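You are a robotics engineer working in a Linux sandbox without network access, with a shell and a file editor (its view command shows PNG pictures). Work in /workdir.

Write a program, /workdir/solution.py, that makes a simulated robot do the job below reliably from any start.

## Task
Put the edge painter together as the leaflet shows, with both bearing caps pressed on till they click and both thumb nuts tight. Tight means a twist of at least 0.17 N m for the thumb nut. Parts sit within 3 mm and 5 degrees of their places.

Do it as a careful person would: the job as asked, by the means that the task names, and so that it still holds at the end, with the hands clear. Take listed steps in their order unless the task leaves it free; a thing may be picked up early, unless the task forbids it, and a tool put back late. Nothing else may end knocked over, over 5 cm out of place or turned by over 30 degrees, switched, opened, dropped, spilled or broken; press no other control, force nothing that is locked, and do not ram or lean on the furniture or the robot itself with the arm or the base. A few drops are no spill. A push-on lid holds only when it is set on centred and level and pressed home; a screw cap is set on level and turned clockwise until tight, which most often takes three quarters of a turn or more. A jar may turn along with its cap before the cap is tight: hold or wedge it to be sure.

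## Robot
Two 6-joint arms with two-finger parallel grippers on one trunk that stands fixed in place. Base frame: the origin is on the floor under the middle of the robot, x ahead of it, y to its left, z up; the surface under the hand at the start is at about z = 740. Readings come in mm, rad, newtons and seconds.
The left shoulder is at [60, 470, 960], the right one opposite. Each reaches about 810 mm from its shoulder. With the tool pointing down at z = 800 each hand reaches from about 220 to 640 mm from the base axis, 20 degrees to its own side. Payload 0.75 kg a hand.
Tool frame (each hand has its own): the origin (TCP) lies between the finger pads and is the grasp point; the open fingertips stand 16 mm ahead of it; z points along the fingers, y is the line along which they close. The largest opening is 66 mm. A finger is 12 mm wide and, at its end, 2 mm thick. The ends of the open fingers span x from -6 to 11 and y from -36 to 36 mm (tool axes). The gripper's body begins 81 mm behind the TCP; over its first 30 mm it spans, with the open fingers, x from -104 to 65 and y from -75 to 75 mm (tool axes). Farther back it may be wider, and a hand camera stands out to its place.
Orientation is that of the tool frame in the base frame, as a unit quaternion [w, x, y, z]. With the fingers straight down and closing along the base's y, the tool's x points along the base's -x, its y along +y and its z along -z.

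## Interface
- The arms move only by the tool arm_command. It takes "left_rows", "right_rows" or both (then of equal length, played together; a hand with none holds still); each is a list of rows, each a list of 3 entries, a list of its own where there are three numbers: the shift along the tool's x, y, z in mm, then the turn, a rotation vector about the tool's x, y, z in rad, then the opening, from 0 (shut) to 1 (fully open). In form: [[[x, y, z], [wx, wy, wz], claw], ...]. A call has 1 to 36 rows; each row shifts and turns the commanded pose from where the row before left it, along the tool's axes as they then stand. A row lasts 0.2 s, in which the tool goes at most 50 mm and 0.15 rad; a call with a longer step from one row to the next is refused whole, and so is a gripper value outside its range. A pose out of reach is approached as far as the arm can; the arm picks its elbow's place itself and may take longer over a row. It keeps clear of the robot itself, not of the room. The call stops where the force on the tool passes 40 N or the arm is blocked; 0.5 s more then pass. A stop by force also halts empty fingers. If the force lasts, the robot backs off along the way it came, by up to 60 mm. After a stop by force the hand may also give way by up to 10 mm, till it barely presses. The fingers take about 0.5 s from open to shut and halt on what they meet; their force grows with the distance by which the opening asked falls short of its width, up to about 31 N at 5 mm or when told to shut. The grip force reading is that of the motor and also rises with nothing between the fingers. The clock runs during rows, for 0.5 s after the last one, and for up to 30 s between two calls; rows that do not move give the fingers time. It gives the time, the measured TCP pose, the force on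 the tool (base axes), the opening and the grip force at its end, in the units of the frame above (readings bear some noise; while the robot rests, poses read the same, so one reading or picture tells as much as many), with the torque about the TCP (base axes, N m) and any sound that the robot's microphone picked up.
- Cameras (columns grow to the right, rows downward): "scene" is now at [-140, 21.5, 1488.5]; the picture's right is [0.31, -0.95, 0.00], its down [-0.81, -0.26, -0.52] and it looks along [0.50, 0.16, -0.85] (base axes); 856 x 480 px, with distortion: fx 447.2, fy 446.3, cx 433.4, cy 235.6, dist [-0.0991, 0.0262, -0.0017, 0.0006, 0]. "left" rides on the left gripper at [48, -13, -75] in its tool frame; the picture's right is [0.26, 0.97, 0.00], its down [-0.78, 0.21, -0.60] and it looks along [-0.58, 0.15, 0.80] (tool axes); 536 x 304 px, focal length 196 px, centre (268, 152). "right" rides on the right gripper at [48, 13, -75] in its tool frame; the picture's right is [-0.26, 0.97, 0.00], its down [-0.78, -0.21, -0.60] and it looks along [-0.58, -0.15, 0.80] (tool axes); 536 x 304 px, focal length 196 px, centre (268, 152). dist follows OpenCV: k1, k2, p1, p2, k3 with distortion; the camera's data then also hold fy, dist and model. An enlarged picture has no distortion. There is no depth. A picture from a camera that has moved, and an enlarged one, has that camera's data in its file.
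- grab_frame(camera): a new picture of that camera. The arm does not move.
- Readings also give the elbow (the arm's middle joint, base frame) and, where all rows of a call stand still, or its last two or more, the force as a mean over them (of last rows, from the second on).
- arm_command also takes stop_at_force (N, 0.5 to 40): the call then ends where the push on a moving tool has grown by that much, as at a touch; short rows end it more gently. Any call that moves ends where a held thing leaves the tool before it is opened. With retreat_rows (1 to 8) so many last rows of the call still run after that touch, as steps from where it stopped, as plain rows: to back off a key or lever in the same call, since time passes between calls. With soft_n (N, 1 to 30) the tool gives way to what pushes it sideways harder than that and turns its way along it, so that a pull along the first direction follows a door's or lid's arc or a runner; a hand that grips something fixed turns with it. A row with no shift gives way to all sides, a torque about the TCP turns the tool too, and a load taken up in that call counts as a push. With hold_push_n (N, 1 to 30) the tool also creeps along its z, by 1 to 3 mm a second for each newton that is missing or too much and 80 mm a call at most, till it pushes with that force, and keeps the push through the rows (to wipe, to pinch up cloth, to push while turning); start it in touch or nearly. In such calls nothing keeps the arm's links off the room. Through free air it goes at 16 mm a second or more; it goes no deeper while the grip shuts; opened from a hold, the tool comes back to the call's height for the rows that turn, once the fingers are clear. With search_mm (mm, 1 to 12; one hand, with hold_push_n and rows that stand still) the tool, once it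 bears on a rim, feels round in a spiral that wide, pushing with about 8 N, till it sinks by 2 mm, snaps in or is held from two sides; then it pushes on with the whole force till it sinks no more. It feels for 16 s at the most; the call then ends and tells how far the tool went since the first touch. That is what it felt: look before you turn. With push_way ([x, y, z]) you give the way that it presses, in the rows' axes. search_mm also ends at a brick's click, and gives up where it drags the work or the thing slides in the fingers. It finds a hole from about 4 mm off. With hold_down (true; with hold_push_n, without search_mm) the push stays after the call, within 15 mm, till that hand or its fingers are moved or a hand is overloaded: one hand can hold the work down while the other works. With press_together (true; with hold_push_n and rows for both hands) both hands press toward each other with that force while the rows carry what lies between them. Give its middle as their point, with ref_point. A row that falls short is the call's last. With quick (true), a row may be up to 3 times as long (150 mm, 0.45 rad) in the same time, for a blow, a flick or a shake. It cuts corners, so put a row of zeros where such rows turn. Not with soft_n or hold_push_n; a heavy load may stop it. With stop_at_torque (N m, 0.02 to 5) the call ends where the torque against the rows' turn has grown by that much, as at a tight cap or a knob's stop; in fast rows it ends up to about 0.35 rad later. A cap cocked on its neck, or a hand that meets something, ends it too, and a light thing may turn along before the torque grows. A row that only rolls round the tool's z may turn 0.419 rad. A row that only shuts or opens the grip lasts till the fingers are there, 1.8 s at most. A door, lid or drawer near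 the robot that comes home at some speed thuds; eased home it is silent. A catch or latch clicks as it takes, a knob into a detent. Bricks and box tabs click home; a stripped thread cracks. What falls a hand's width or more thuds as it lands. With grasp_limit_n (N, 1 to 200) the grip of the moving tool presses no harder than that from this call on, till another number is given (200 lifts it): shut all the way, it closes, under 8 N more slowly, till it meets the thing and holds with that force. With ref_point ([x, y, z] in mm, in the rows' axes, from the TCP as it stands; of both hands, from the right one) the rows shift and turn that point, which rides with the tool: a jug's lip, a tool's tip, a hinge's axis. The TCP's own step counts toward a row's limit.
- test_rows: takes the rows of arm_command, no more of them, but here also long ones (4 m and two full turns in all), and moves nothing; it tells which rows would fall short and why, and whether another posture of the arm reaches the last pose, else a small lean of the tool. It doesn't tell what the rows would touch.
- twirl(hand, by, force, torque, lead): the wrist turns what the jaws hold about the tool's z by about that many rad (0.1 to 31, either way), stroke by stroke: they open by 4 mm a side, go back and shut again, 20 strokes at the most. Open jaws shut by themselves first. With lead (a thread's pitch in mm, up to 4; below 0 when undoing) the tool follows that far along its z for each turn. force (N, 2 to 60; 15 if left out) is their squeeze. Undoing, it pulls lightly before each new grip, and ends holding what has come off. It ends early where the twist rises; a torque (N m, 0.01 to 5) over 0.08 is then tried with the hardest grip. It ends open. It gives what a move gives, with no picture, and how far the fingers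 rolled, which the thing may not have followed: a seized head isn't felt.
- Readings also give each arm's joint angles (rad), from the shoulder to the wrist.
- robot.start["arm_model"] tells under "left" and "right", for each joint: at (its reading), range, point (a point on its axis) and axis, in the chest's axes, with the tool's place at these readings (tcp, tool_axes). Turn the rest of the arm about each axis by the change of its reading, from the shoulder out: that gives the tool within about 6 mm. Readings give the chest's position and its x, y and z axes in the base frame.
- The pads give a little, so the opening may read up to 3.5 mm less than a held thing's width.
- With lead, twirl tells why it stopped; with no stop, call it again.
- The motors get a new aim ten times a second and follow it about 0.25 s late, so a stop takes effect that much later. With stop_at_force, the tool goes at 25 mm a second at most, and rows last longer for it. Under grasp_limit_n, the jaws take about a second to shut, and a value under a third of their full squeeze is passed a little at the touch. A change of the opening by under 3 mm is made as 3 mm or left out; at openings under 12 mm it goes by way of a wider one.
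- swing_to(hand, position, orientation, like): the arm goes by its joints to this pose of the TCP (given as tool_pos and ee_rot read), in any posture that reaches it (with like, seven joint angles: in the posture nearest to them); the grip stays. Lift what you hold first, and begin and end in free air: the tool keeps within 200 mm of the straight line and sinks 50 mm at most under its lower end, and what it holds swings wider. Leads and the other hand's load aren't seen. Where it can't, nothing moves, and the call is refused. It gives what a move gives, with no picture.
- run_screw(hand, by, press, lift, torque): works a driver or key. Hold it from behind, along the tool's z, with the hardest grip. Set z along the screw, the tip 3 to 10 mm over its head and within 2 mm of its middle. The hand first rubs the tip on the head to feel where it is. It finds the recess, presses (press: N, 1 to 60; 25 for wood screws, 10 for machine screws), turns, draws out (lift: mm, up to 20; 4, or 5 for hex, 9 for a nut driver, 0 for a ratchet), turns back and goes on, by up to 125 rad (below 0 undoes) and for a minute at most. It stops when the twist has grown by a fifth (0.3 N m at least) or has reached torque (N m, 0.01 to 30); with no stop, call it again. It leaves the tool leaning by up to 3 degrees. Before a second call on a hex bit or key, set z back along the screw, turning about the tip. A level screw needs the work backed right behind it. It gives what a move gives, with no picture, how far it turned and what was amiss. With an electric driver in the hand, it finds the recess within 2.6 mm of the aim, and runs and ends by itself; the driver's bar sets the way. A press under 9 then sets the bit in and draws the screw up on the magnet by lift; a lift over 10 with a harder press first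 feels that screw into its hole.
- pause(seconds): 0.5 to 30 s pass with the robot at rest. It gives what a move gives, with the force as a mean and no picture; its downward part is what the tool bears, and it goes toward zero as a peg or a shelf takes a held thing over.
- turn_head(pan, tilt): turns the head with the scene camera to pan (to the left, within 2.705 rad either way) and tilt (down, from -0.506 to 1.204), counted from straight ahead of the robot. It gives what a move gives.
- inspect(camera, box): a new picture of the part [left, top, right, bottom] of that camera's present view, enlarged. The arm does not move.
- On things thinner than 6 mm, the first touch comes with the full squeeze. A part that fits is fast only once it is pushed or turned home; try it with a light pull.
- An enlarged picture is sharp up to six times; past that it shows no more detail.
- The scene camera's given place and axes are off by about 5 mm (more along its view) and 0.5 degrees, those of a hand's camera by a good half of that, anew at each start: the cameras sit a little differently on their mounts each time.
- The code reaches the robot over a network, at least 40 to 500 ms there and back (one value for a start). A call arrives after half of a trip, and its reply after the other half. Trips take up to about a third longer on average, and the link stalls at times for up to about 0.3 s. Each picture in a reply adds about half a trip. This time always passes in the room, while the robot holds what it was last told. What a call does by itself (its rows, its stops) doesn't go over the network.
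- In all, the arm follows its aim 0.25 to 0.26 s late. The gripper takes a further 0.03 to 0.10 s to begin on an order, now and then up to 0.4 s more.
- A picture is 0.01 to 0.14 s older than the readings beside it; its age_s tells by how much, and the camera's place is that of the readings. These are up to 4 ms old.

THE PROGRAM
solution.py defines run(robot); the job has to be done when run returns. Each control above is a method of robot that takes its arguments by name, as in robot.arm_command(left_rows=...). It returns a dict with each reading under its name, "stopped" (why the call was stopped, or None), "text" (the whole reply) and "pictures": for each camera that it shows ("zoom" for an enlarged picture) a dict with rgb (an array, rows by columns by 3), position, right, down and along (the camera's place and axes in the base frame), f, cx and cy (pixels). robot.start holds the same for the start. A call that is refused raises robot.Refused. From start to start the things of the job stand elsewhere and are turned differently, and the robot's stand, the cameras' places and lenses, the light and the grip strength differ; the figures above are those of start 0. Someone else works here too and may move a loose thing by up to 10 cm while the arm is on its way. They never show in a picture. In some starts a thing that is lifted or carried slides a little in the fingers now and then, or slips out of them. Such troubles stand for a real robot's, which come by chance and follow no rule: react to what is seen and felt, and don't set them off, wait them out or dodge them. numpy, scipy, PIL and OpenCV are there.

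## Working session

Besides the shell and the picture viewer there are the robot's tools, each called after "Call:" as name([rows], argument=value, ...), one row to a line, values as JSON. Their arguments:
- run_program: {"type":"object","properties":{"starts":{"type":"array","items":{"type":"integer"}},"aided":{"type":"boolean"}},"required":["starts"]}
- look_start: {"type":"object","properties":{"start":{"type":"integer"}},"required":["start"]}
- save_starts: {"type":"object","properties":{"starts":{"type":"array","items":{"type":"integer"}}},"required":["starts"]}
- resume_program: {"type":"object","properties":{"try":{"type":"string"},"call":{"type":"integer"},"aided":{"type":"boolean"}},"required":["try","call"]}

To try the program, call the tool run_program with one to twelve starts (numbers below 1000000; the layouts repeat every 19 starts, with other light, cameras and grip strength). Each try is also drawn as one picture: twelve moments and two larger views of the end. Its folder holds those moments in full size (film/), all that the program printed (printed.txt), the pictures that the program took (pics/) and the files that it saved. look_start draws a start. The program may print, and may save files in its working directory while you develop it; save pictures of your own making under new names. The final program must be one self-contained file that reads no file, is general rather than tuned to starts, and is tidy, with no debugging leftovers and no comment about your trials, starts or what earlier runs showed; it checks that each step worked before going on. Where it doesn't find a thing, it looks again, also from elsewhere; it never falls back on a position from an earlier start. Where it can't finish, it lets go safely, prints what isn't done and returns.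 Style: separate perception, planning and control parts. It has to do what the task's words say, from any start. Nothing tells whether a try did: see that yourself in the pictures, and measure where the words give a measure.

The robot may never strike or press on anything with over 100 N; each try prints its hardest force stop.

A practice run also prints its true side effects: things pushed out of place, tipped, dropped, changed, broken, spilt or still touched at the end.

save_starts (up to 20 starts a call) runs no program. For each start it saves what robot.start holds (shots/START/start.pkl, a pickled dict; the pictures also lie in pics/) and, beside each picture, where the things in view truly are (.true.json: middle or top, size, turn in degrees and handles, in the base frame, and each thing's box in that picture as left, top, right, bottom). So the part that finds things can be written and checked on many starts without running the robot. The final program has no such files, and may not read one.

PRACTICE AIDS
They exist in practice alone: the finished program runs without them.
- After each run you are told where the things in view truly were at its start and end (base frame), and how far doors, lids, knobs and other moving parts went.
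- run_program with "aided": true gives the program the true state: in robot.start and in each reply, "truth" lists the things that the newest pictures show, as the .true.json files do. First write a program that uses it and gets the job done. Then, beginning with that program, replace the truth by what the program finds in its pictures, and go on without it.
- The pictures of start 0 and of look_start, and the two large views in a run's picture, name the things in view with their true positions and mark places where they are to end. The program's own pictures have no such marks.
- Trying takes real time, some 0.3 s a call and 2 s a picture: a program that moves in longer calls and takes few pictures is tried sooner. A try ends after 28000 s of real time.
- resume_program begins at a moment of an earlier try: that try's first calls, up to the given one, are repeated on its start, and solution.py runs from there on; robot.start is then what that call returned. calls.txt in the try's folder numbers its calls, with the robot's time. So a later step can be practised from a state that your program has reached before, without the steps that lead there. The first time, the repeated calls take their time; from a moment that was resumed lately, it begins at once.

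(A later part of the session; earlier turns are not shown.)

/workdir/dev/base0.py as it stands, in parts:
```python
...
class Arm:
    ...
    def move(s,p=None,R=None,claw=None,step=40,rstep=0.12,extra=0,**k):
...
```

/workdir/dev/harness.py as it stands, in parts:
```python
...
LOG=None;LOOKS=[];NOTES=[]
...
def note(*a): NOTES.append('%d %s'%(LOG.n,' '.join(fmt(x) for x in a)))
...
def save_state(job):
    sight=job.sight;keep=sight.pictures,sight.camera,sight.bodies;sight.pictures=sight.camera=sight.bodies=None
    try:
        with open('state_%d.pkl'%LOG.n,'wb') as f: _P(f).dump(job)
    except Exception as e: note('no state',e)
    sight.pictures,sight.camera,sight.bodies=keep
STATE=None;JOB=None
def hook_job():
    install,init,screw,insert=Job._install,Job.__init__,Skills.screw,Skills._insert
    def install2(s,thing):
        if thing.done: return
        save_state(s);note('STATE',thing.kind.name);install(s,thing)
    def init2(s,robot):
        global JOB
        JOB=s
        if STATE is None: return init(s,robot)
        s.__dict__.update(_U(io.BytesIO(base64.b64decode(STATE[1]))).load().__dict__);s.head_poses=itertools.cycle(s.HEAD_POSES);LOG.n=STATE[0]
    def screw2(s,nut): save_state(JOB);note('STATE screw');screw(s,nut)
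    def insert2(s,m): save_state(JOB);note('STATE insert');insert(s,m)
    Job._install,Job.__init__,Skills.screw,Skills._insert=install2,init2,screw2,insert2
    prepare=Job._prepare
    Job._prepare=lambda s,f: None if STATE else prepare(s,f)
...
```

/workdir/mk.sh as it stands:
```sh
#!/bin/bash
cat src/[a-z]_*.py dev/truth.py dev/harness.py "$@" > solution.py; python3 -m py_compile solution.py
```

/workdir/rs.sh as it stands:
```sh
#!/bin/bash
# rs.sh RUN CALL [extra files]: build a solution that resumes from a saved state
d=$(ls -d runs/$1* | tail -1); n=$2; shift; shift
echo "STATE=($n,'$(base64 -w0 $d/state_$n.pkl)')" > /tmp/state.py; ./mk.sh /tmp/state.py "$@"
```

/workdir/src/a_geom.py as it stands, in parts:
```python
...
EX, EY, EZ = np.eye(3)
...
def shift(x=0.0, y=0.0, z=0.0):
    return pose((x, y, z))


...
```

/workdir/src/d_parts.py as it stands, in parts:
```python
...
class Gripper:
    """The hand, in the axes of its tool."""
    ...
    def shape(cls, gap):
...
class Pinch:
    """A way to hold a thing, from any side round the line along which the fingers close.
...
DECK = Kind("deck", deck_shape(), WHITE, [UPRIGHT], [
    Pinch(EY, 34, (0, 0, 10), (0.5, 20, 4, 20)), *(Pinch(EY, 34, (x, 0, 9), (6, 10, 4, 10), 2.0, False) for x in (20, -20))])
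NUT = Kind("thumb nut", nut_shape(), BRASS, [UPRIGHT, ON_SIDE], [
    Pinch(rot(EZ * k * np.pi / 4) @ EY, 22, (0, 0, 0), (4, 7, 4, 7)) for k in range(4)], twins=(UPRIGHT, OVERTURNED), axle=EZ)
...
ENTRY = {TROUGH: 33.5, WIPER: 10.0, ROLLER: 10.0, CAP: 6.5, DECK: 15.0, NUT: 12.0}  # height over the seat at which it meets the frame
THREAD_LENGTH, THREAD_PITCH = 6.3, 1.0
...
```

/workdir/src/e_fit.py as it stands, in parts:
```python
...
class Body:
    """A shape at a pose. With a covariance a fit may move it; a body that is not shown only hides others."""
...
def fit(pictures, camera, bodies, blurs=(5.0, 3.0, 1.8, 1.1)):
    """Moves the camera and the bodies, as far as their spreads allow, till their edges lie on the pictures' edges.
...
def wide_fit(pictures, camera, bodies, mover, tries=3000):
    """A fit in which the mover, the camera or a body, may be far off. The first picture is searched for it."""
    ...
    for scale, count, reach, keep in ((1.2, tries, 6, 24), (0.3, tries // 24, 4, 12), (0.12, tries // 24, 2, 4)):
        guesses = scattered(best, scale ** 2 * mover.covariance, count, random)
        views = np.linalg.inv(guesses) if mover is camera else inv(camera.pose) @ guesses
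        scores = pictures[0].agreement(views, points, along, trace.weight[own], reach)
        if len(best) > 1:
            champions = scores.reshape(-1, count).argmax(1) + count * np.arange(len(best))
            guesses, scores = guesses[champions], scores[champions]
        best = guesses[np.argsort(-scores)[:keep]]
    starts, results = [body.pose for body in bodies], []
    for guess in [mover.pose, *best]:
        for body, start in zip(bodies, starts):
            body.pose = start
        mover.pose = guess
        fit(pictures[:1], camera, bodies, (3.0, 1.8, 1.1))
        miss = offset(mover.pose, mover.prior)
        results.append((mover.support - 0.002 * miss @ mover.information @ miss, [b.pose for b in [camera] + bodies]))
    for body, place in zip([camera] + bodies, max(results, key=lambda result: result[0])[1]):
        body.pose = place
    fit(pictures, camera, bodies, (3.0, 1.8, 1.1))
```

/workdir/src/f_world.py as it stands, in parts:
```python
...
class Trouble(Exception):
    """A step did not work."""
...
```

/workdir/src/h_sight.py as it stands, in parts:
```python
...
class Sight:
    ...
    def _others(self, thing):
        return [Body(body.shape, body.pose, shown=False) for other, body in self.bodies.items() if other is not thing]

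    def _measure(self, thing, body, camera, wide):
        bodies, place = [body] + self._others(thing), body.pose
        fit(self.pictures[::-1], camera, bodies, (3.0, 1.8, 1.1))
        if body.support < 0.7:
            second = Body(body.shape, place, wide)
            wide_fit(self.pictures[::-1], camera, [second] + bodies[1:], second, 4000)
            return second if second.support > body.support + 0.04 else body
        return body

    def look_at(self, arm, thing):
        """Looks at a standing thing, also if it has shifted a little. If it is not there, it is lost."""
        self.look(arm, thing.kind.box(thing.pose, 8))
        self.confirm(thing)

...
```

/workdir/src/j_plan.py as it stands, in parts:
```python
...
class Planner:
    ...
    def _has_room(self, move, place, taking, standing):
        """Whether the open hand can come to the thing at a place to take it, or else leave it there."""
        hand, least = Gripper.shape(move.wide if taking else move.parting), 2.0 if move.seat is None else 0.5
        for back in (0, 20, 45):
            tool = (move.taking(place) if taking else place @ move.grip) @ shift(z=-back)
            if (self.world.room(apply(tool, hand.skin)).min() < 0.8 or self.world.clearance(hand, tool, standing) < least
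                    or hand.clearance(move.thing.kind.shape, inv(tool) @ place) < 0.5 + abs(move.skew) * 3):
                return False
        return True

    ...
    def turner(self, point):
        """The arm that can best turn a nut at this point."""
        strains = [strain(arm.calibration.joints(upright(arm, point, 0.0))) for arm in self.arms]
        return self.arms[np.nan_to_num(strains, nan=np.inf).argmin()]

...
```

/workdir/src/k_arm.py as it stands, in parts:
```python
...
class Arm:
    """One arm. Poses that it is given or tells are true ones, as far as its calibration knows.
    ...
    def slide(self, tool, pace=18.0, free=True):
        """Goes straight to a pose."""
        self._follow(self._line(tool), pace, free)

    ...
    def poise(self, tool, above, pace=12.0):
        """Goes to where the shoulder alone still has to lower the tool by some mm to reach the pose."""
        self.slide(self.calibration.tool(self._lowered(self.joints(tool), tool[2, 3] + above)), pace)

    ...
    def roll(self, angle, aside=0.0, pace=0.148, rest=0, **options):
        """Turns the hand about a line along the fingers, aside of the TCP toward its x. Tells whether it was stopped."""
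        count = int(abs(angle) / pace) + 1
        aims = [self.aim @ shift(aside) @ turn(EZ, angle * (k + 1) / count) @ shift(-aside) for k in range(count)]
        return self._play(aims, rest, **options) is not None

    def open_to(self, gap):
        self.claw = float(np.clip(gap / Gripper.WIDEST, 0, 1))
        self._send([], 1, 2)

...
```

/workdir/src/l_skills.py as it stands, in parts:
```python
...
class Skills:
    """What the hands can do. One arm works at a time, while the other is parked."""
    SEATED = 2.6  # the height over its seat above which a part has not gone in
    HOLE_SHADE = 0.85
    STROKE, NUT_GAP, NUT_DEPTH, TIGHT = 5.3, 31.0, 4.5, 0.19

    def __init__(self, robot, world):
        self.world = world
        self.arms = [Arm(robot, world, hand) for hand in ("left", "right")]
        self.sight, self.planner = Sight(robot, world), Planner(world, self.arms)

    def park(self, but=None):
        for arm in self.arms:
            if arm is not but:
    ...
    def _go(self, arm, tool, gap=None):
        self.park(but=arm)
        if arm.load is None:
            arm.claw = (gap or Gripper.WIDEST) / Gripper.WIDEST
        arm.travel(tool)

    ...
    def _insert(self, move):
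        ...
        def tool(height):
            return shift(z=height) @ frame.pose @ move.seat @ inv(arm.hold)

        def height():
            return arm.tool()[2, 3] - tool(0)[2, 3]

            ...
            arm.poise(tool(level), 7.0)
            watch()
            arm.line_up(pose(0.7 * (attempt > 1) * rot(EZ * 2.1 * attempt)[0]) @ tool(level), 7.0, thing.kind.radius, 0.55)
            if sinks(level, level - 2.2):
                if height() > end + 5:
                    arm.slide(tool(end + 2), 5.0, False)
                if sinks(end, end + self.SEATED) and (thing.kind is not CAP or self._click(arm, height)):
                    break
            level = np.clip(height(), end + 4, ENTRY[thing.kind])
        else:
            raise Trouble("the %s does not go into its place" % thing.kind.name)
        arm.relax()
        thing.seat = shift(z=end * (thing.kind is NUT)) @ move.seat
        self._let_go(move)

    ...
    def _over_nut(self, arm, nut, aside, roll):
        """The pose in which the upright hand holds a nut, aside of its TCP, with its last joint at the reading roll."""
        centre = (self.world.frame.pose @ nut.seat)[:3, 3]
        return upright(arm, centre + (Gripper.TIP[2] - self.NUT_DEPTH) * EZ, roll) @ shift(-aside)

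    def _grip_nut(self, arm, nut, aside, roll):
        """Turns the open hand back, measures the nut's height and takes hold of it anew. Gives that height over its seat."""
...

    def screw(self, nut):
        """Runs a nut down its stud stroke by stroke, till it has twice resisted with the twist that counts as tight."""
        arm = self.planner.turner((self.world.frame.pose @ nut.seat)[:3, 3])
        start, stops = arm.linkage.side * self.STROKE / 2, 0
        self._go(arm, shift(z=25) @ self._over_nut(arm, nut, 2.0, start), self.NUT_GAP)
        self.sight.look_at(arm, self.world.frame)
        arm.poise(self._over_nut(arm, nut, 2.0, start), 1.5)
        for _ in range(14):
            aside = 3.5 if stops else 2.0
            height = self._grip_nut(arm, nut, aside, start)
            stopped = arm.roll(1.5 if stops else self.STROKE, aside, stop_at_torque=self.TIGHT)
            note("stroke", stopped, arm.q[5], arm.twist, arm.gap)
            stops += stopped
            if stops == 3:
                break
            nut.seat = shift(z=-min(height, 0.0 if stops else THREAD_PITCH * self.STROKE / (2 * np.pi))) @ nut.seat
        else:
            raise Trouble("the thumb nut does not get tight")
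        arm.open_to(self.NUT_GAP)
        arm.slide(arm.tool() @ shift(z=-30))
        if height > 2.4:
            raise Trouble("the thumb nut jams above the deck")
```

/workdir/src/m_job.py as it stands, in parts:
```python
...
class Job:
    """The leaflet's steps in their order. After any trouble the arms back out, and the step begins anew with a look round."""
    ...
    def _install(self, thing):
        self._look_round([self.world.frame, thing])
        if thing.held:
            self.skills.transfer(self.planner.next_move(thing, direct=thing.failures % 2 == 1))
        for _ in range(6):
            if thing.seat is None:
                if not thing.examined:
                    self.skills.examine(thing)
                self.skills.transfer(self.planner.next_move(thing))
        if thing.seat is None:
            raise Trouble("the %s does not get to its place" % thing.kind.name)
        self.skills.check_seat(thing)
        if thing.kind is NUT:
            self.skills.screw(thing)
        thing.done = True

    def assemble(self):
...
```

View /workdir/v/a.png

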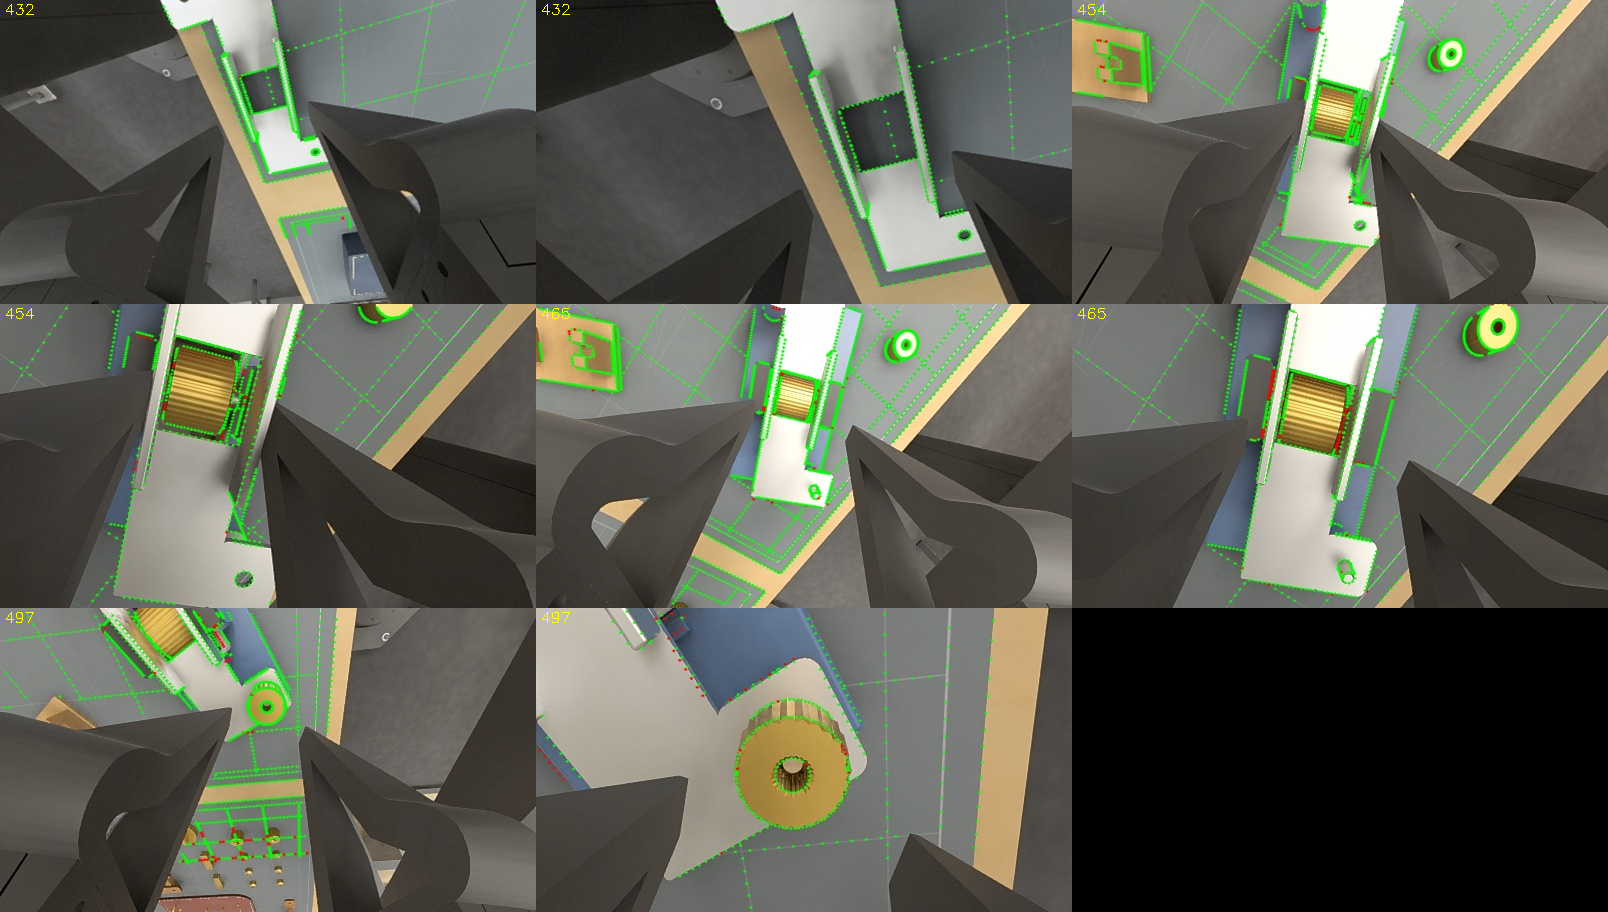

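```bash
cd /workdir && cp -r src old/src_022 && python3 - <<'E'
import re
def sub(f,a,b):
    s=open(f).read(); assert s.count(a)==1,(f,a,s.count(a)); open(f,'w').write(s.replace(a,b))
sub('src/d_parts.py','''    Pinch(EY, 34, (0, 0, 10), (0.5, 20, 4, 20)), *(Pinch(EY, 34, (x, 0, 9), (6, 10, 4, 10), 2.0, False) for x in (20, -20))])''',
'''    Pinch(EY, 34, (0, 0, 9), (3, 20, 4, 20), fits=False), *(Pinch(EY, 34, (x, 0, 7.5), 0.0) for x in (24, -24))])''')
sub('src/j_plan.py','''        hand, least = Gripper.shape(move.wide if taking else move.parting), 2.0 if move.seat is None else 0.5
''','''        hand = Gripper.shape(move.wide if taking else move.parting)
        least = 2.0 if move.seat is None else 2.5 if move.thing.kind is DECK else 0.5
''')
sub('src/h_sight.py','''        bodies, place = [body] + self._others(thing), body.pose
        fit(self.pictures[::-1], camera, bodies, (3.0, 1.8, 1.1))
        if body.support < 0.7:
            second = Body(body.shape, place, wide)
            wide_fit(self.pictures[::-1], camera, [second] + bodies[1:], second, 4000)
            return second if second.support > body.support + 0.04 else body
        return body
''','''        """Fits a body to the last look, first finely and then from ever farther off. A farther fit has to be clearly better."""
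        pictures, others = self.pictures[::-1], self._others(thing)
        near, far = Body(body.shape, body.pose, body.covariance), Body(body.shape, body.pose, wide)
        fit(pictures, camera, [body] + others, (1.5, 1.1))
        fit(pictures, camera, [near] + others, (3.0, 1.8, 1.1))
        best = near if near.support > body.support + 0.025 else body
        if best.support < 0.72:
            wide_fit(pictures, camera, [far] + others, far, 4000)
        return far if far.support > best.support + 0.04 else best
''')
sub('src/e_fit.py','''    starts, results = [body.pose for body in bodies], []
''','''    starts, results, blurs = [body.pose for body in bodies], [], (3.0, 1.8, 1.1) if mover is camera else (1.8, 1.1)
''')
sub('src/e_fit.py','''        fit(pictures[:1], camera, bodies, (3.0, 1.8, 1.1))
        miss''','''        fit(pictures[:1], camera, bodies, blurs)
        miss''')
sub('src/e_fit.py','''        body.pose = place
    fit(pictures, camera, bodies, (3.0, 1.8, 1.1))''','''        body.pose = place
    fit(pictures, camera, bodies, blurs)''')
sub('src/l_skills.py','''            level = np.clip(height(), end + 4, ENTRY[thing.kind])
''','')
E
ls dev/t2*.py; cat dev/t22.py; ARGS="9 1" ./t.sh dev/t14.py
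```

```text
dev/t2.py
dev/t20.py
dev/t21.py
dev/t22.py
looks,pictures,table=load_run('020')
cases=[]
for n in (64,67,89,682,685,823,849,860,887,898,928,932):
    if n not in looks: continue
    l=looks[n];things=l['things'];frame=things[0][1]
    if n>800: place=frame@SEATS[NUT][0];p2=frame@SEATS[NUT][1];place=min((place,p2),key=lambda p:norm(p[:2,3]-(337,141)))
    else: place=min((t[1] for t in things if t[0]=='thumb nut'),key=lambda p:norm(p[:3,3]-l['cam'][:3,3]))
    hand=Shape(1).join(Gripper.shape(l['gap']),inv(l['mount']),False)
    cases.append((n,pictures(n),Body(hand,l['cam']),place))
print([c[0] for c in cases])
for R,r,hole,H in [(10.85,0,3.3,7),(10.85,0,3.3,7.2),(10.85,0,3.3,7.35),(10.85,0,3.5,7.2),(10.8,0,3.5,7.2),(10.8,0,3.4,7.35)]:
    w=1
    s=Shape(.8);s.cylinder((0,0,-H),(0,0,H),R,rounding=r)
    for k in (1,-1): s.ring(H*k*EZ,k*EZ,hole,True,w)
    out=[]
    for n,pics,cam,place in cases:
        b=Body(s,place,spread(2,8));fit(pics[::-1],cam,[b],(3,1.8,1.1,1.1))
        toward=unit((cam.pose[:3,3]-place[:3,3])*(1,1,0));up=b.pose[:3,2]*np.sign(b.pose[2,2]);d=b.pose[:3,3]-place[:3,3]
        out.append([d@toward,d[2],np.degrees(up@toward),np.degrees(up@np.cross(EZ,toward)),b.support])
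    out=np.array(out);print(R,H,hole,'mean',out.mean(0),'z',out[:,1].round(1),'tilt',out[:,2].round(1))
9 aside  nut l22 0>0 q1.15>1.77 | drag l57 30>30 q0.77>1.15 [-105.   75.  -48.] | nut r [552, 501]
     ugh l56 37>37 q0.76>1.90, l56 0>0 q1.97>1.22! | per r29 45>45 q1.08>0.83, l17 0>0 q1.96>1.22! | ler l24 7>0 q1.01>1.24! | cap r30 37>52 q1.88>1.43, l30 14>15 q0.98>1.41! | cap r30 52>37 q1.09>1.88, l30 14>15 q0.85>1.66! | eck r34 30>30 q1.53>1.06! | nut l22 0>0 q1.03>1.35! | nut l22 7>7 q1.67>1.22! 3s
1 nut r [481, 538]
     ugh l56 0>0 q1.42>1.37! | per l29 30>30 q2.05>1.29, l17 0>0 q1.55>1.48! | ler l24 0>0 q1.80>1.37! | cap l30 0>0 q1.26>1.67, l30 37>52 q1.30>1.23, l30 0>0 q1.70>1.27! | cap l30 0>0 q1.98>1.67, l30 37>52 q1.30>1.14, l30 0>0 q1.66>1.42! | eck r34 0>0 q1.22>1.35, l34 7>7 q1.12>1.57! | nut l22 0>0 q2.17>1.48! | nut r22 15>15 q1.82>1.42, l22 0>0 q1.21>1.15! 2s
```

```bash
cd /workdir && python3 - <<'E'
s=open('src/l_skills.py').read()
a=s.index('    def screw(self, nut):')
s=s[:a]+'''    def screw(self, nut):
        """Runs a nut down its stud stroke by stroke till it resists, then turns on till the fingers slide round it."""
        arm = self.planner.turner((self.world.frame.pose @ nut.seat)[:3, 3])
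        start = arm.linkage.side * self.STROKE / 2
        self._go(arm, shift(z=25) @ self._over_nut(arm, nut, 2.0, start), self.NUT_GAP)
        self.sight.look_at(arm, self.world.frame)
        arm.poise(self._over_nut(arm, nut, 2.0, start), 1.5)
        for _ in range(12):
            height = self._grip_nut(arm, nut, 2.0, start)
            stopped = arm.roll(self.STROKE, 2.0, stop_at_torque=self.TIGHT)
            note("stroke", stopped, arm.q[5], arm.twist, arm.gap)
            if stopped and height < 2.4:
                break
            nut.seat = shift(z=-min(height, THREAD_PITCH * self.STROKE / (2 * np.pi)) * (not stopped)) @ nut.seat
        else:
            raise Trouble("the thumb nut does not go down its stud")
        for _ in range(3):
            self._grip_nut(arm, nut, 3.5, arm.linkage.side * 0.5)
            before = arm.twist
            arm.roll(1.0, 3.5, rest=1)
            note("tightened", before, arm.twist, arm.gap)
        arm.open_to(self.NUT_GAP)
        arm.slide(arm.tool() @ shift(z=-30))
'''
open('src/l_skills.py','w').write(s)
s=open('dev/harness.py').read()
s=s.replace('''hook_job()
''','''hook_job()
def nut_yaws():
    t=LOG.truth or []
    f=[x for x in t if 'painter frame' in x['name']]
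    return f and (f[0]['centre'][:2],f[0]['yaw'],[(n['yaw']-f[0]['yaw'])%360 for n in t if 'thumb' in n['name'] and n['centre'][2]>760])
def hook_nut():
    grip,shut=Skills._grip_nut,Arm.shut_on
    def grip2(s,*a):
        h=grip(s,*a);note('  yaw',nut_yaws());return h
    def shut2(s,w):
        r=shut(s,w);note('  shut',s.gap,LOG.log[-1][3].get(s.hand+'_finger_force'));return r
    Skills._grip_nut,Arm.shut_on=grip2,shut2
hook_nut()
''') if 'nut_yaws' not in s else s
open('dev/harness.py','w').write(s)
E
cat > dev/x3.py <<'E'
def main(robot):
    job=Job(robot);sk=job.skills;nut=job.world.nuts[1] if job.world.nuts[0].done else job.world.nuts[0]
    sk.screw(nut)
    arm=[a for a in sk.arms if not a.parked][0]
    arm.poise(sk._over_nut(arm,nut,3.5,0),1.5)
    for sign,count in ((-1,14),(1,14)):
        sk._grip_nut(arm,nut,3.5,0.0)
        for k in range(count):
            arm.roll(0.05*sign,3.5,rest=1);tw=arm.twist
            robot.grab_frame(camera=arm.hand)
            note('undo' if sign<0 else 'redo','%.2f'%arm.q[5],tw,nut_yaws())
E
./rs.sh 022 629 dev/x3.py; ls runs/022_start9/state*
```

```text
runs/022_start9/state_101.pkl
runs/022_start9/state_119.pkl
runs/022_start9/state_139.pkl
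runs/022_start9/state_185.pkl
runs/022_start9/state_223.pkl
runs/022_start9/state_243.pkl
runs/022_start9/state_265.pkl
runs/022_start9/state_315.pkl
runs/022_start9/state_333.pkl
runs/022_start9/state_384.pkl
runs/022_start9/state_404.pkl
runs/022_start9/state_448.pkl
runs/022_start9/state_465.pkl
runs/022_start9/state_482.pkl
runs/022_start9/state_497.pkl
runs/022_start9/state_594.pkl
runs/022_start9/state_612.pkl
runs/022_start9/state_629.pkl
```

Call:
resume_program(try="022_start9", call=629, aided=true)

```text
start 9: the program ran to its end; ended at 1054 s after 194 calls; force stops 0; side effects: edge nut0 is still touched; picture: runs/024_start9/film.png
truly, at the start (base frame, mm): edge painter frame middle [530.0, 20.0, 772.0], turned -90.0 degrees; paint trough middle [611.0, 77.0, 751.0], turned -88.0 degrees; paint roller middle [560.0, 167.0, 764.0], turned -61.0 degrees; paint wiper middle [630.0, -89.0, 751.0], turned 17.0 degrees; guide deck middle [490.0, -169.0, 748.0], turned 96.0 degrees; bearing cap middle [343.0, -108.0, 745.0], turned 18.0 degrees; bearing cap middle [335.0, -200.0, 745.0], turned 106.0 degrees; thumb nut middle [354.0, -1.0, 747.0], turned 53.0 degrees; thumb nut middle [427.0, 73.0, 747.0], turned -30.0 degrees; knurled handle nut middle [365.0, 360.0, 748.0], turned -90.0 degrees; knurled handle nut middle [420.0, 360.0, 748.0], turned -90.0 degrees; case lid middle [490.0, -400.0, 767.0], turned 0.0 degrees; roller cradle middle [560.0, 167.0, 754.0], turned -61.0 degrees; oval turn lock middle [495.0, 345.0, 749.0], turned -90.0 degrees; rivet cap middle [365.0, 421.0, 745.0], turned -90.0 degrees; rivet cap middle [420.0, 421.0, 745.0], turned -90.0 degrees
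truly, at the end (base frame, mm): edge painter frame middle [399.0, 97.0, 772.0], turned -67.0 degrees; paint trough middle [399.0, 97.0, 763.0], turned -66.0 degrees; paint roller middle [398.0, 97.0, 779.0], turned 113.0 degrees; paint wiper middle [409.0, 73.0, 775.0], turned 114.0 degrees; guide deck middle [398.0, 96.0, 798.0], turned -67.0 degrees; bearing cap middle [377.0, 88.0, 792.0], turned 113.0 degrees; bearing cap middle [420.0, 106.0, 793.0], turned 113.0 degrees; thumb nut middle [449.0, 51.0, 800.0], turned 119.0 degrees; thumb nut middle [349.0, 143.0, 800.0], turned 15.0 degrees; roller cradle middle [558.0, 170.0, 754.0], turned -61.0 degrees; oval turn lock middle [495.0, 345.0, 749.0], turned -90.0 degrees; knurled handle nut middle [420.0, 360.0, 748.0], turned -90.0 degrees; knurled handle nut middle [365.0, 360.0, 748.0], turned -90.0 degrees; short divider middle [340.0, -640.0, 762.0], turned -90.0 degrees; short divider middle [372.0, -640.0, 762.0], turned -90.0 degrees; case lid middle [490.0, -400.0, 767.0], turned 0.0 degrees
calls 823 clock 1054 real 126
```

```bash
cd /workdir && grep -vE " look |guess|found|mount| hold |STATE|lined|seated" runs/024_start9/notes.txt | tail -62
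```

```text
685 at nut [0.2 0.8 -0.8 | -0.1 0.6 -0.6] 2.90
686   shut 20.50 24.00
686   yaw ([399.0, 98.0], -66.0, [124.0, 82.0])
687 stroke False -2.67 -0.00 20.50
693 at nut [0.2 -0.3 2.5 | 0.2 0.4 -1.0] 2.16
694   shut 20.50 23.90
694   yaw ([399.0, 98.0], -66.0, [183.0, 82.0])
695 stroke False -2.67 0.06 20.50
703 at nut [0.5 -0.5 -1.2 | 0.9 1.1 -0.8] 1.16
704   shut 20.50 23.70
704   yaw ([399.0, 98.0], -66.0, [242.0, 82.0])
706 stroke True 1.45 -0.03 20.50
713 at nut [0.5 -0.3 1.4 | 0.6 0.4 0.3] 0.90
714   shut 20.50 23.50
714   yaw ([398.0, 97.0], -67.0, [184.0, 82.0])
715 tightened 0.03 0.01 20.50
724 settled [0.3 -0.4 2.8 | -0.0 -0.0 0.3]
728 settled [0.3 -0.1 2.5 | -0.0 -0.0 0.3]
733 settled [0.5 -1.3 1.9 | -0.3 0.0 0.2]
734 at nut [0.5 -1.0 2.3 | -0.2 0.1 0.5] 0.60
735   shut 20.50 24.00
735   yaw ([399.0, 97.0], -67.0, [183.0, 82.0])
736 tightened 0.00 0.02 20.50
747 settled [0.3 -0.8 0.3 | -0.1 -0.2 0.5]
748 at nut [0.6 -0.8 0.6 | -0.1 -0.2 0.9] 0.39
749   shut 20.50 23.70
749   yaw ([399.0, 97.0], -67.0, [182.0, 82.0])
750 tightened -0.04 0.04 20.50
759 at nut [-0.5 0.6 -0.8 | 0.2 0.3 0.5] 0.35
760   shut 20.50 23.70
760   yaw ([399.0, 97.0], -67.0, [182.0, 82.0])
762 undo 0.04 -0.23 ([399.0, 97.0], -67.0, [184.0, 82.0])
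764 undo 0.09 -0.20 ([399.0, 97.0], -67.0, [187.0, 82.0])
766 undo 0.14 -0.14 ([399.0, 97.0], -67.0, [190.0, 82.0])
768 undo 0.19 -0.10 ([399.0, 97.0], -67.0, [193.0, 82.0])
770 undo 0.24 -0.14 ([399.0, 97.0], -67.0, [195.0, 82.0])
772 undo 0.29 -0.10 ([399.0, 97.0], -67.0, [198.0, 82.0])
774 undo 0.34 -0.08 ([399.0, 97.0], -67.0, [201.0, 82.0])
776 undo 0.39 -0.05 ([399.0, 97.0], -67.0, [204.0, 82.0])
778 undo 0.44 -0.06 ([399.0, 97.0], -67.0, [207.0, 82.0])
780 undo 0.49 -0.07 ([399.0, 97.0], -67.0, [210.0, 82.0])
782 undo 0.55 -0.01 ([399.0, 97.0], -67.0, [213.0, 82.0])
784 undo 0.59 -0.01 ([399.0, 97.0], -67.0, [216.0, 82.0])
786 undo 0.64 -0.06 ([399.0, 97.0], -67.0, [219.0, 82.0])
788 undo 0.69 -0.03 ([399.0, 97.0], -67.0, [222.0, 82.0])
794 at nut [-0.6 0.4 -1.4 | 0.0 0.1 -0.1] 0.43
795   shut 20.50 24.40
795   yaw ([399.0, 97.0], -67.0, [221.0, 82.0])
797 redo -0.05 0.04 ([399.0, 97.0], -67.0, [219.0, 82.0])
799 redo -0.10 0.03 ([399.0, 97.0], -67.0, [216.0, 82.0])
801 redo -0.15 0.05 ([399.0, 97.0], -67.0, [213.0, 82.0])
803 redo -0.20 0.04 ([399.0, 97.0], -67.0, [210.0, 82.0])
805 redo -0.25 0.05 ([399.0, 97.0], -67.0, [208.0, 82.0])
807 redo -0.29 0.05 ([399.0, 97.0], -67.0, [205.0, 82.0])
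809 redo -0.34 0.07 ([399.0, 97.0], -67.0, [202.0, 82.0])
811 redo -0.39 0.10 ([399.0, 97.0], -67.0, [199.0, 82.0])
813 redo -0.44 0.09 ([399.0, 97.0], -67.0, [196.0, 82.0])
815 redo -0.49 0.11 ([399.0, 97.0], -67.0, [194.0, 82.0])
817 redo -0.54 0.15 ([399.0, 97.0], -67.0, [191.0, 82.0])
819 redo -0.58 0.22 ([399.0, 97.0], -67.0, [188.0, 82.0])
821 redo -0.64 0.12 ([399.0, 97.0], -67.0, [187.0, 82.0])
823 redo -0.68 0.20 ([399.0, 97.0], -67.0, [186.0, 82.0])
```

```bash
cd /workdir && cat > dev/x3.py <<'E'
def main(robot):
    job=Job(robot);sk=job.skills;nut=job.world.nuts[1] if job.world.nuts[0].done else job.world.nuts[0]
    sk.screw(nut)
    save_state(job)
    arm=[a for a in sk.arms if not a.parked][0]
    arm.poise(sk._over_nut(arm,nut,3.5,0),1.5)
    for aside,depth,pace,angle in ((3.5,4.5,0.148,2.0),(3.5,4.5,0.4,2.0),(2,4.5,0.148,2.0),(0,4.5,0.148,2.0),(5,4.5,0.148,2.0),(7,4.5,0.148,2.0),(3.5,1.0,0.148,2.0),(3.5,6.0,0.148,2.0),(3.5,4.5,0.05,1.0),(2,4.5,0.4,2.0),(3.5,4.5,0.148,2.0)):
        sk.NUT_DEPTH=4.5
        sk._grip_nut(arm,nut,3.5,0.0)
        arm.roll(-0.35,3.5,rest=1)
        sk.NUT_DEPTH=depth
        arm.open_to(31);arm.poise(sk._over_nut(arm,nut,aside,1.0*arm.linkage.side),1.0)
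        sk._grip_nut(arm,nut,aside,1.0*arm.linkage.side);y0=nut_yaws()
        arm.roll(angle,aside,pace,rest=0);tw=arm.twist
        robot.grab_frame(camera=arm.hand)
        note('TEST',aside,depth,pace,angle,tw,arm.gap,y0,nut_yaws())
E
./rs.sh 022 629 dev/x3.py
```

```text
(no output)
```

Call:
resume_program(try="022_start9", call=629, aided=true)

```text
start 9: the program ran to its end; ended at 1263 s after 372 calls; force stops 0; side effects: edge nut0 is still touched; picture: runs/025_start9/film.png
truly, at the start (base frame, mm): edge painter frame middle [530.0, 20.0, 772.0], turned -90.0 degrees; paint trough middle [611.0, 77.0, 751.0], turned -88.0 degrees; paint roller middle [560.0, 167.0, 764.0], turned -61.0 degrees; paint wiper middle [630.0, -89.0, 751.0], turned 17.0 degrees; guide deck middle [490.0, -169.0, 748.0], turned 96.0 degrees; bearing cap middle [343.0, -108.0, 745.0], turned 18.0 degrees; bearing cap middle [335.0, -200.0, 745.0], turned 106.0 degrees; thumb nut middle [354.0, -1.0, 747.0], turned 53.0 degrees; thumb nut middle [427.0, 73.0, 747.0], turned -30.0 degrees; knurled handle nut middle [365.0, 360.0, 748.0], turned -90.0 degrees; knurled handle nut middle [420.0, 360.0, 748.0], turned -90.0 degrees; case lid middle [490.0, -400.0, 767.0], turned 0.0 degrees; roller cradle middle [560.0, 167.0, 754.0], turned -61.0 degrees; oval turn lock middle [495.0, 345.0, 749.0], turned -90.0 degrees; rivet cap middle [365.0, 421.0, 745.0], turned -90.0 degrees; rivet cap middle [420.0, 421.0, 745.0], turned -90.0 degrees
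truly, at the end (base frame, mm): edge painter frame middle [410.0, 91.0, 772.0], turned -74.0 degrees; paint trough middle [410.0, 91.0, 763.0], turned -73.0 degrees; paint roller middle [410.0, 91.0, 779.0], turned 107.0 degrees; paint wiper middle [417.0, 65.0, 775.0], turned 107.0 degrees; guide deck middle [409.0, 90.0, 798.0], turned -74.0 degrees; bearing cap middle [387.0, 84.0, 792.0], turned 106.0 degrees; bearing cap middle [432.0, 97.0, 793.0], turned 106.0 degrees; thumb nut middle [454.0, 39.0, 800.0], turned 107.0 degrees; thumb nut middle [365.0, 142.0, 800.0], turned 8.0 degrees; roller cradle middle [558.0, 170.0, 754.0], turned -61.0 degrees; short divider middle [340.0, -640.0, 762.0], turned -90.0 degrees; short divider middle [372.0, -640.0, 762.0], turned -90.0 degrees; case lid middle [490.0, -400.0, 767.0], turned 0.0 degrees; knurled handle nut middle [420.0, 360.0, 748.0], turned -90.0 degrees; short divider middle [404.0, -640.0, 762.0], turned -90.0 degrees; knurled handle nut middle [365.0, 360.0, 748.0], turned -90.0 degrees
calls 1001 clock 1263 real 251
```

```bash
cd /workdir && grep -E "TEST|tightened|EXTRA|at nut|Trace|Trouble" runs/025_start9/notes.txt | tail -42
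```

```text
704 at nut [-0.2 0.0 -1.3 | 1.0 1.1 -0.5] 1.11
706 EXTRA arm_command stopped in row 9 (left hand): the torque grew by the amount asked; the commanded pose is now the measured one {}
714 at nut [-0.2 0.4 0.0 | 0.7 0.5 0.3] 1.10
716 tightened 0.01 0.05 20.50
724 at nut [0.1 0.5 -1.8 | 0.5 0.2 0.3] 0.62
726 tightened -0.07 0.04 20.50
733 at nut [0.5 -0.6 0.6 | 0.8 0.5 0.3] 0.30
735 tightened 0.00 0.03 20.50
745 at nut [-0.2 -0.7 2.1 | 0.1 0.0 0.4] 0.37
760 at nut [-0.3 0.1 0.1 | -0.0 0.4 1.0] 0.20
763 TEST 3.50 4.50 0.15 2.00 0.06 20.90 ([399.0, 98.0], -66.0, [201.0, 82.0]) ([399.0, 98.0], -66.0, [183.0, 82.0])
772 at nut [0.8 -0.5 1.1 | -0.0 0.4 0.1] 0.36
781 at nut [0.6 -0.4 2.6 | 0.1 -0.1 0.8] 0.23
784 TEST 3.50 4.50 0.40 2.00 0.08 20.90 ([399.0, 98.0], -66.0, [201.0, 82.0]) ([399.0, 98.0], -66.0, [183.0, 82.0])
794 at nut [0.8 -0.1 -0.6 | 0.5 0.4 0.2] 0.27
810 at nut [0.2 -1.4 2.0 | 0.0 0.2 0.1] 0.40
813 TEST 2 4.50 0.15 2.00 -0.01 20.50 ([400.0, 98.0], -66.0, [201.0, 81.0]) ([400.0, 98.0], -66.0, [183.0, 81.0])
820 at nut [0.4 -1.3 3.0 | -0.2 0.1 -0.3] 0.25
837 at nut [-1.2 -0.3 0.4 | 0.3 0.3 0.1] 0.16
839 EXTRA arm_command stopped in row 14 (left hand): the held thing left the tool; the commanded pose is now the measured one {}
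841 TEST 0 4.50 0.15 2.00 -0.00 0.00 ([400.0, 98.0], -67.0, [201.0, 82.0]) ([408.0, 93.0], -73.0, [183.0, 82.0])
848 at nut [0.4 0.1 0.4 | -0.5 -0.7 0.2] 0.24
861 at nut [-1.0 0.0 -2.0 | -0.4 -0.3 -0.1] 0.00
864 TEST 5 4.50 0.15 2.00 0.10 20.90 ([409.0, 92.0], -72.0, [182.0, 81.0]) ([409.0, 92.0], -73.0, [182.0, 82.0])
870 at nut [-0.6 1.1 -1.9 | -0.8 -0.5 0.3] 0.00
879 at nut [-1.0 0.9 -1.8 | 0.2 0.0 0.9] 0.00
882 TEST 7 4.50 0.15 2.00 0.06 20.50 ([409.0, 92.0], -72.0, [201.0, 82.0]) ([408.0, 92.0], -73.0, [182.0, 82.0])
890 at nut [-0.5 -0.0 0.4 | -0.6 -1.0 0.1] 0.00
899 at nut [1.0 -0.1 0.1 | -0.3 -0.1 0.6] 0.46
902 TEST 3.50 1.00 0.15 2.00 0.15 20.90 ([408.0, 92.0], -73.0, [182.0, 82.0]) ([408.0, 92.0], -73.0, [182.0, 82.0])
909 at nut [-0.4 0.5 0.2 | -0.3 0.0 0.1] 0.03
918 at nut [0.5 0.7 0.7 | 0.0 -0.4 0.7] 0.00
921 TEST 3.50 6.00 0.15 2.00 0.10 20.90 ([408.0, 92.0], -73.0, [182.0, 82.0]) ([408.0, 92.0], -73.0, [182.0, 82.0])
928 at nut [0.7 0.6 0.6 | -0.6 -0.6 0.1] 0.00
954 at nut [-0.0 -0.9 -2.2 | -0.0 0.2 0.1] 0.24
957 TEST 3.50 4.50 0.05 1.00 0.12 20.90 ([408.0, 92.0], -73.0, [182.0, 82.0]) ([408.0, 92.0], -73.0, [181.0, 82.0])
963 at nut [0.3 -0.9 3.6 | -0.4 0.0 -0.0] 0.41
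976 at nut [0.5 -1.4 1.2 | -0.4 -0.4 -0.1] 0.34
979 TEST 2 4.50 0.40 2.00 0.13 21.30 ([409.0, 91.0], -73.0, [181.0, 82.0]) ([409.0, 91.0], -73.0, [181.0, 82.0])
985 at nut [0.4 -0.8 0.4 | -0.1 -0.3 -0.1] 0.32
998 at nut [0.6 -1.8 0.3 | -0.2 -0.2 -0.1] 0.08
1001 TEST 3.50 4.50 0.15 2.00 0.02 20.50 ([410.0, 91.0], -74.0, [181.0, 82.0]) ([410.0, 91.0], -74.0, [181.0, 82.0])
```

```bash
cd /workdir && python3 - <<'E'
s=open('src/l_skills.py').read()
a=s.index('    def screw(self, nut):')
s=s[:a]+'''    def screw(self, nut):
        """Runs a nut down its stud stroke by stroke. Tells whether it has, down on the deck, resisted with the twist asked for."""
        arm = self.planner.turner((self.world.frame.pose @ nut.seat)[:3, 3])
        start, stopped, stops = arm.linkage.side * self.STROKE / 2, False, 0
        self._go(arm, shift(z=25) @ self._over_nut(arm, nut, 2.0, start), self.NUT_GAP)
        self.sight.look_at(arm, self.world.frame)
        arm.poise(self._over_nut(arm, nut, 2.0, start), 1.5)
        for _ in range(13):
            aside, angle = (3.5, 1.5) if stopped else (2.0, self.STROKE)
            height = self._grip_nut(arm, nut, aside, start)
            stopped = arm.roll(angle, aside, stop_at_torque=self.TIGHT)
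            note("stroke", stopped, arm.q[5], arm.twist, arm.gap)
            stops += stopped and height < self.NUT_DOWN
            if stops == 2:
                break
            nut.seat = shift(z=-min(height, THREAD_PITCH * angle / (2 * np.pi)) * (not stopped)) @ nut.seat
        if height > self.NUT_DOWN:
            raise Trouble("the thumb nut does not go down its stud")
        for _ in range(2):
            self._grip_nut(arm, nut, 3.5, start)
            stopped = arm.roll(1.0, 3.5, stop_at_torque=self.FIRM)
            note("firmed", stopped, arm.q[5], arm.twist, arm.gap)
            if stopped:
                break
        arm.open_to(self.NUT_GAP)
        arm.slide(arm.tool() @ shift(z=-30))
        return stops > 0
'''
s=s.replace("    STROKE, NUT_GAP, NUT_DEPTH, TIGHT = 5.3, 31.0, 4.5, 0.19\n","    STROKE, NUT_GAP, NUT_DEPTH, NUT_DOWN = 5.3, 31.0, 4.5, 2.4\n    TIGHT, FIRM = 0.18, 0.24  # N m\n")
open('src/l_skills.py','w').write(s)
s=open('src/m_job.py').read()
s=s.replace('''        if thing.kind is NUT:
            self.skills.screw(thing)
        thing.done = True
''','''        thing.done = thing.kind is not NUT or self.skills.screw(thing)
''')
open('src/m_job.py','w').write(s)
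s=open('dev/harness.py').read()
s=s.replace("note('STATE screw');screw(s,nut)","note('STATE screw');r=screw(s,nut);LOG.grab_frame(camera=[a for a in s.arms if not a.parked][0].hand);note('  final yaw',nut_yaws());return r")
open('dev/harness.py','w').write(s)
E
cat > nf.sh <<'E'
#!/bin/bash
# nf.sh RUN: short notes
for d in runs/$1*; do echo "== $d"; grep -vE " look |guess|found|mount| hold |STATE|lined|at nut|  shut|  yaw|stroke False|seated thumb|settled|release|holes|torque grew" $d/notes.txt; done
E
chmod +x nf.sh; ./mk.sh
```

```text
(no output)
```

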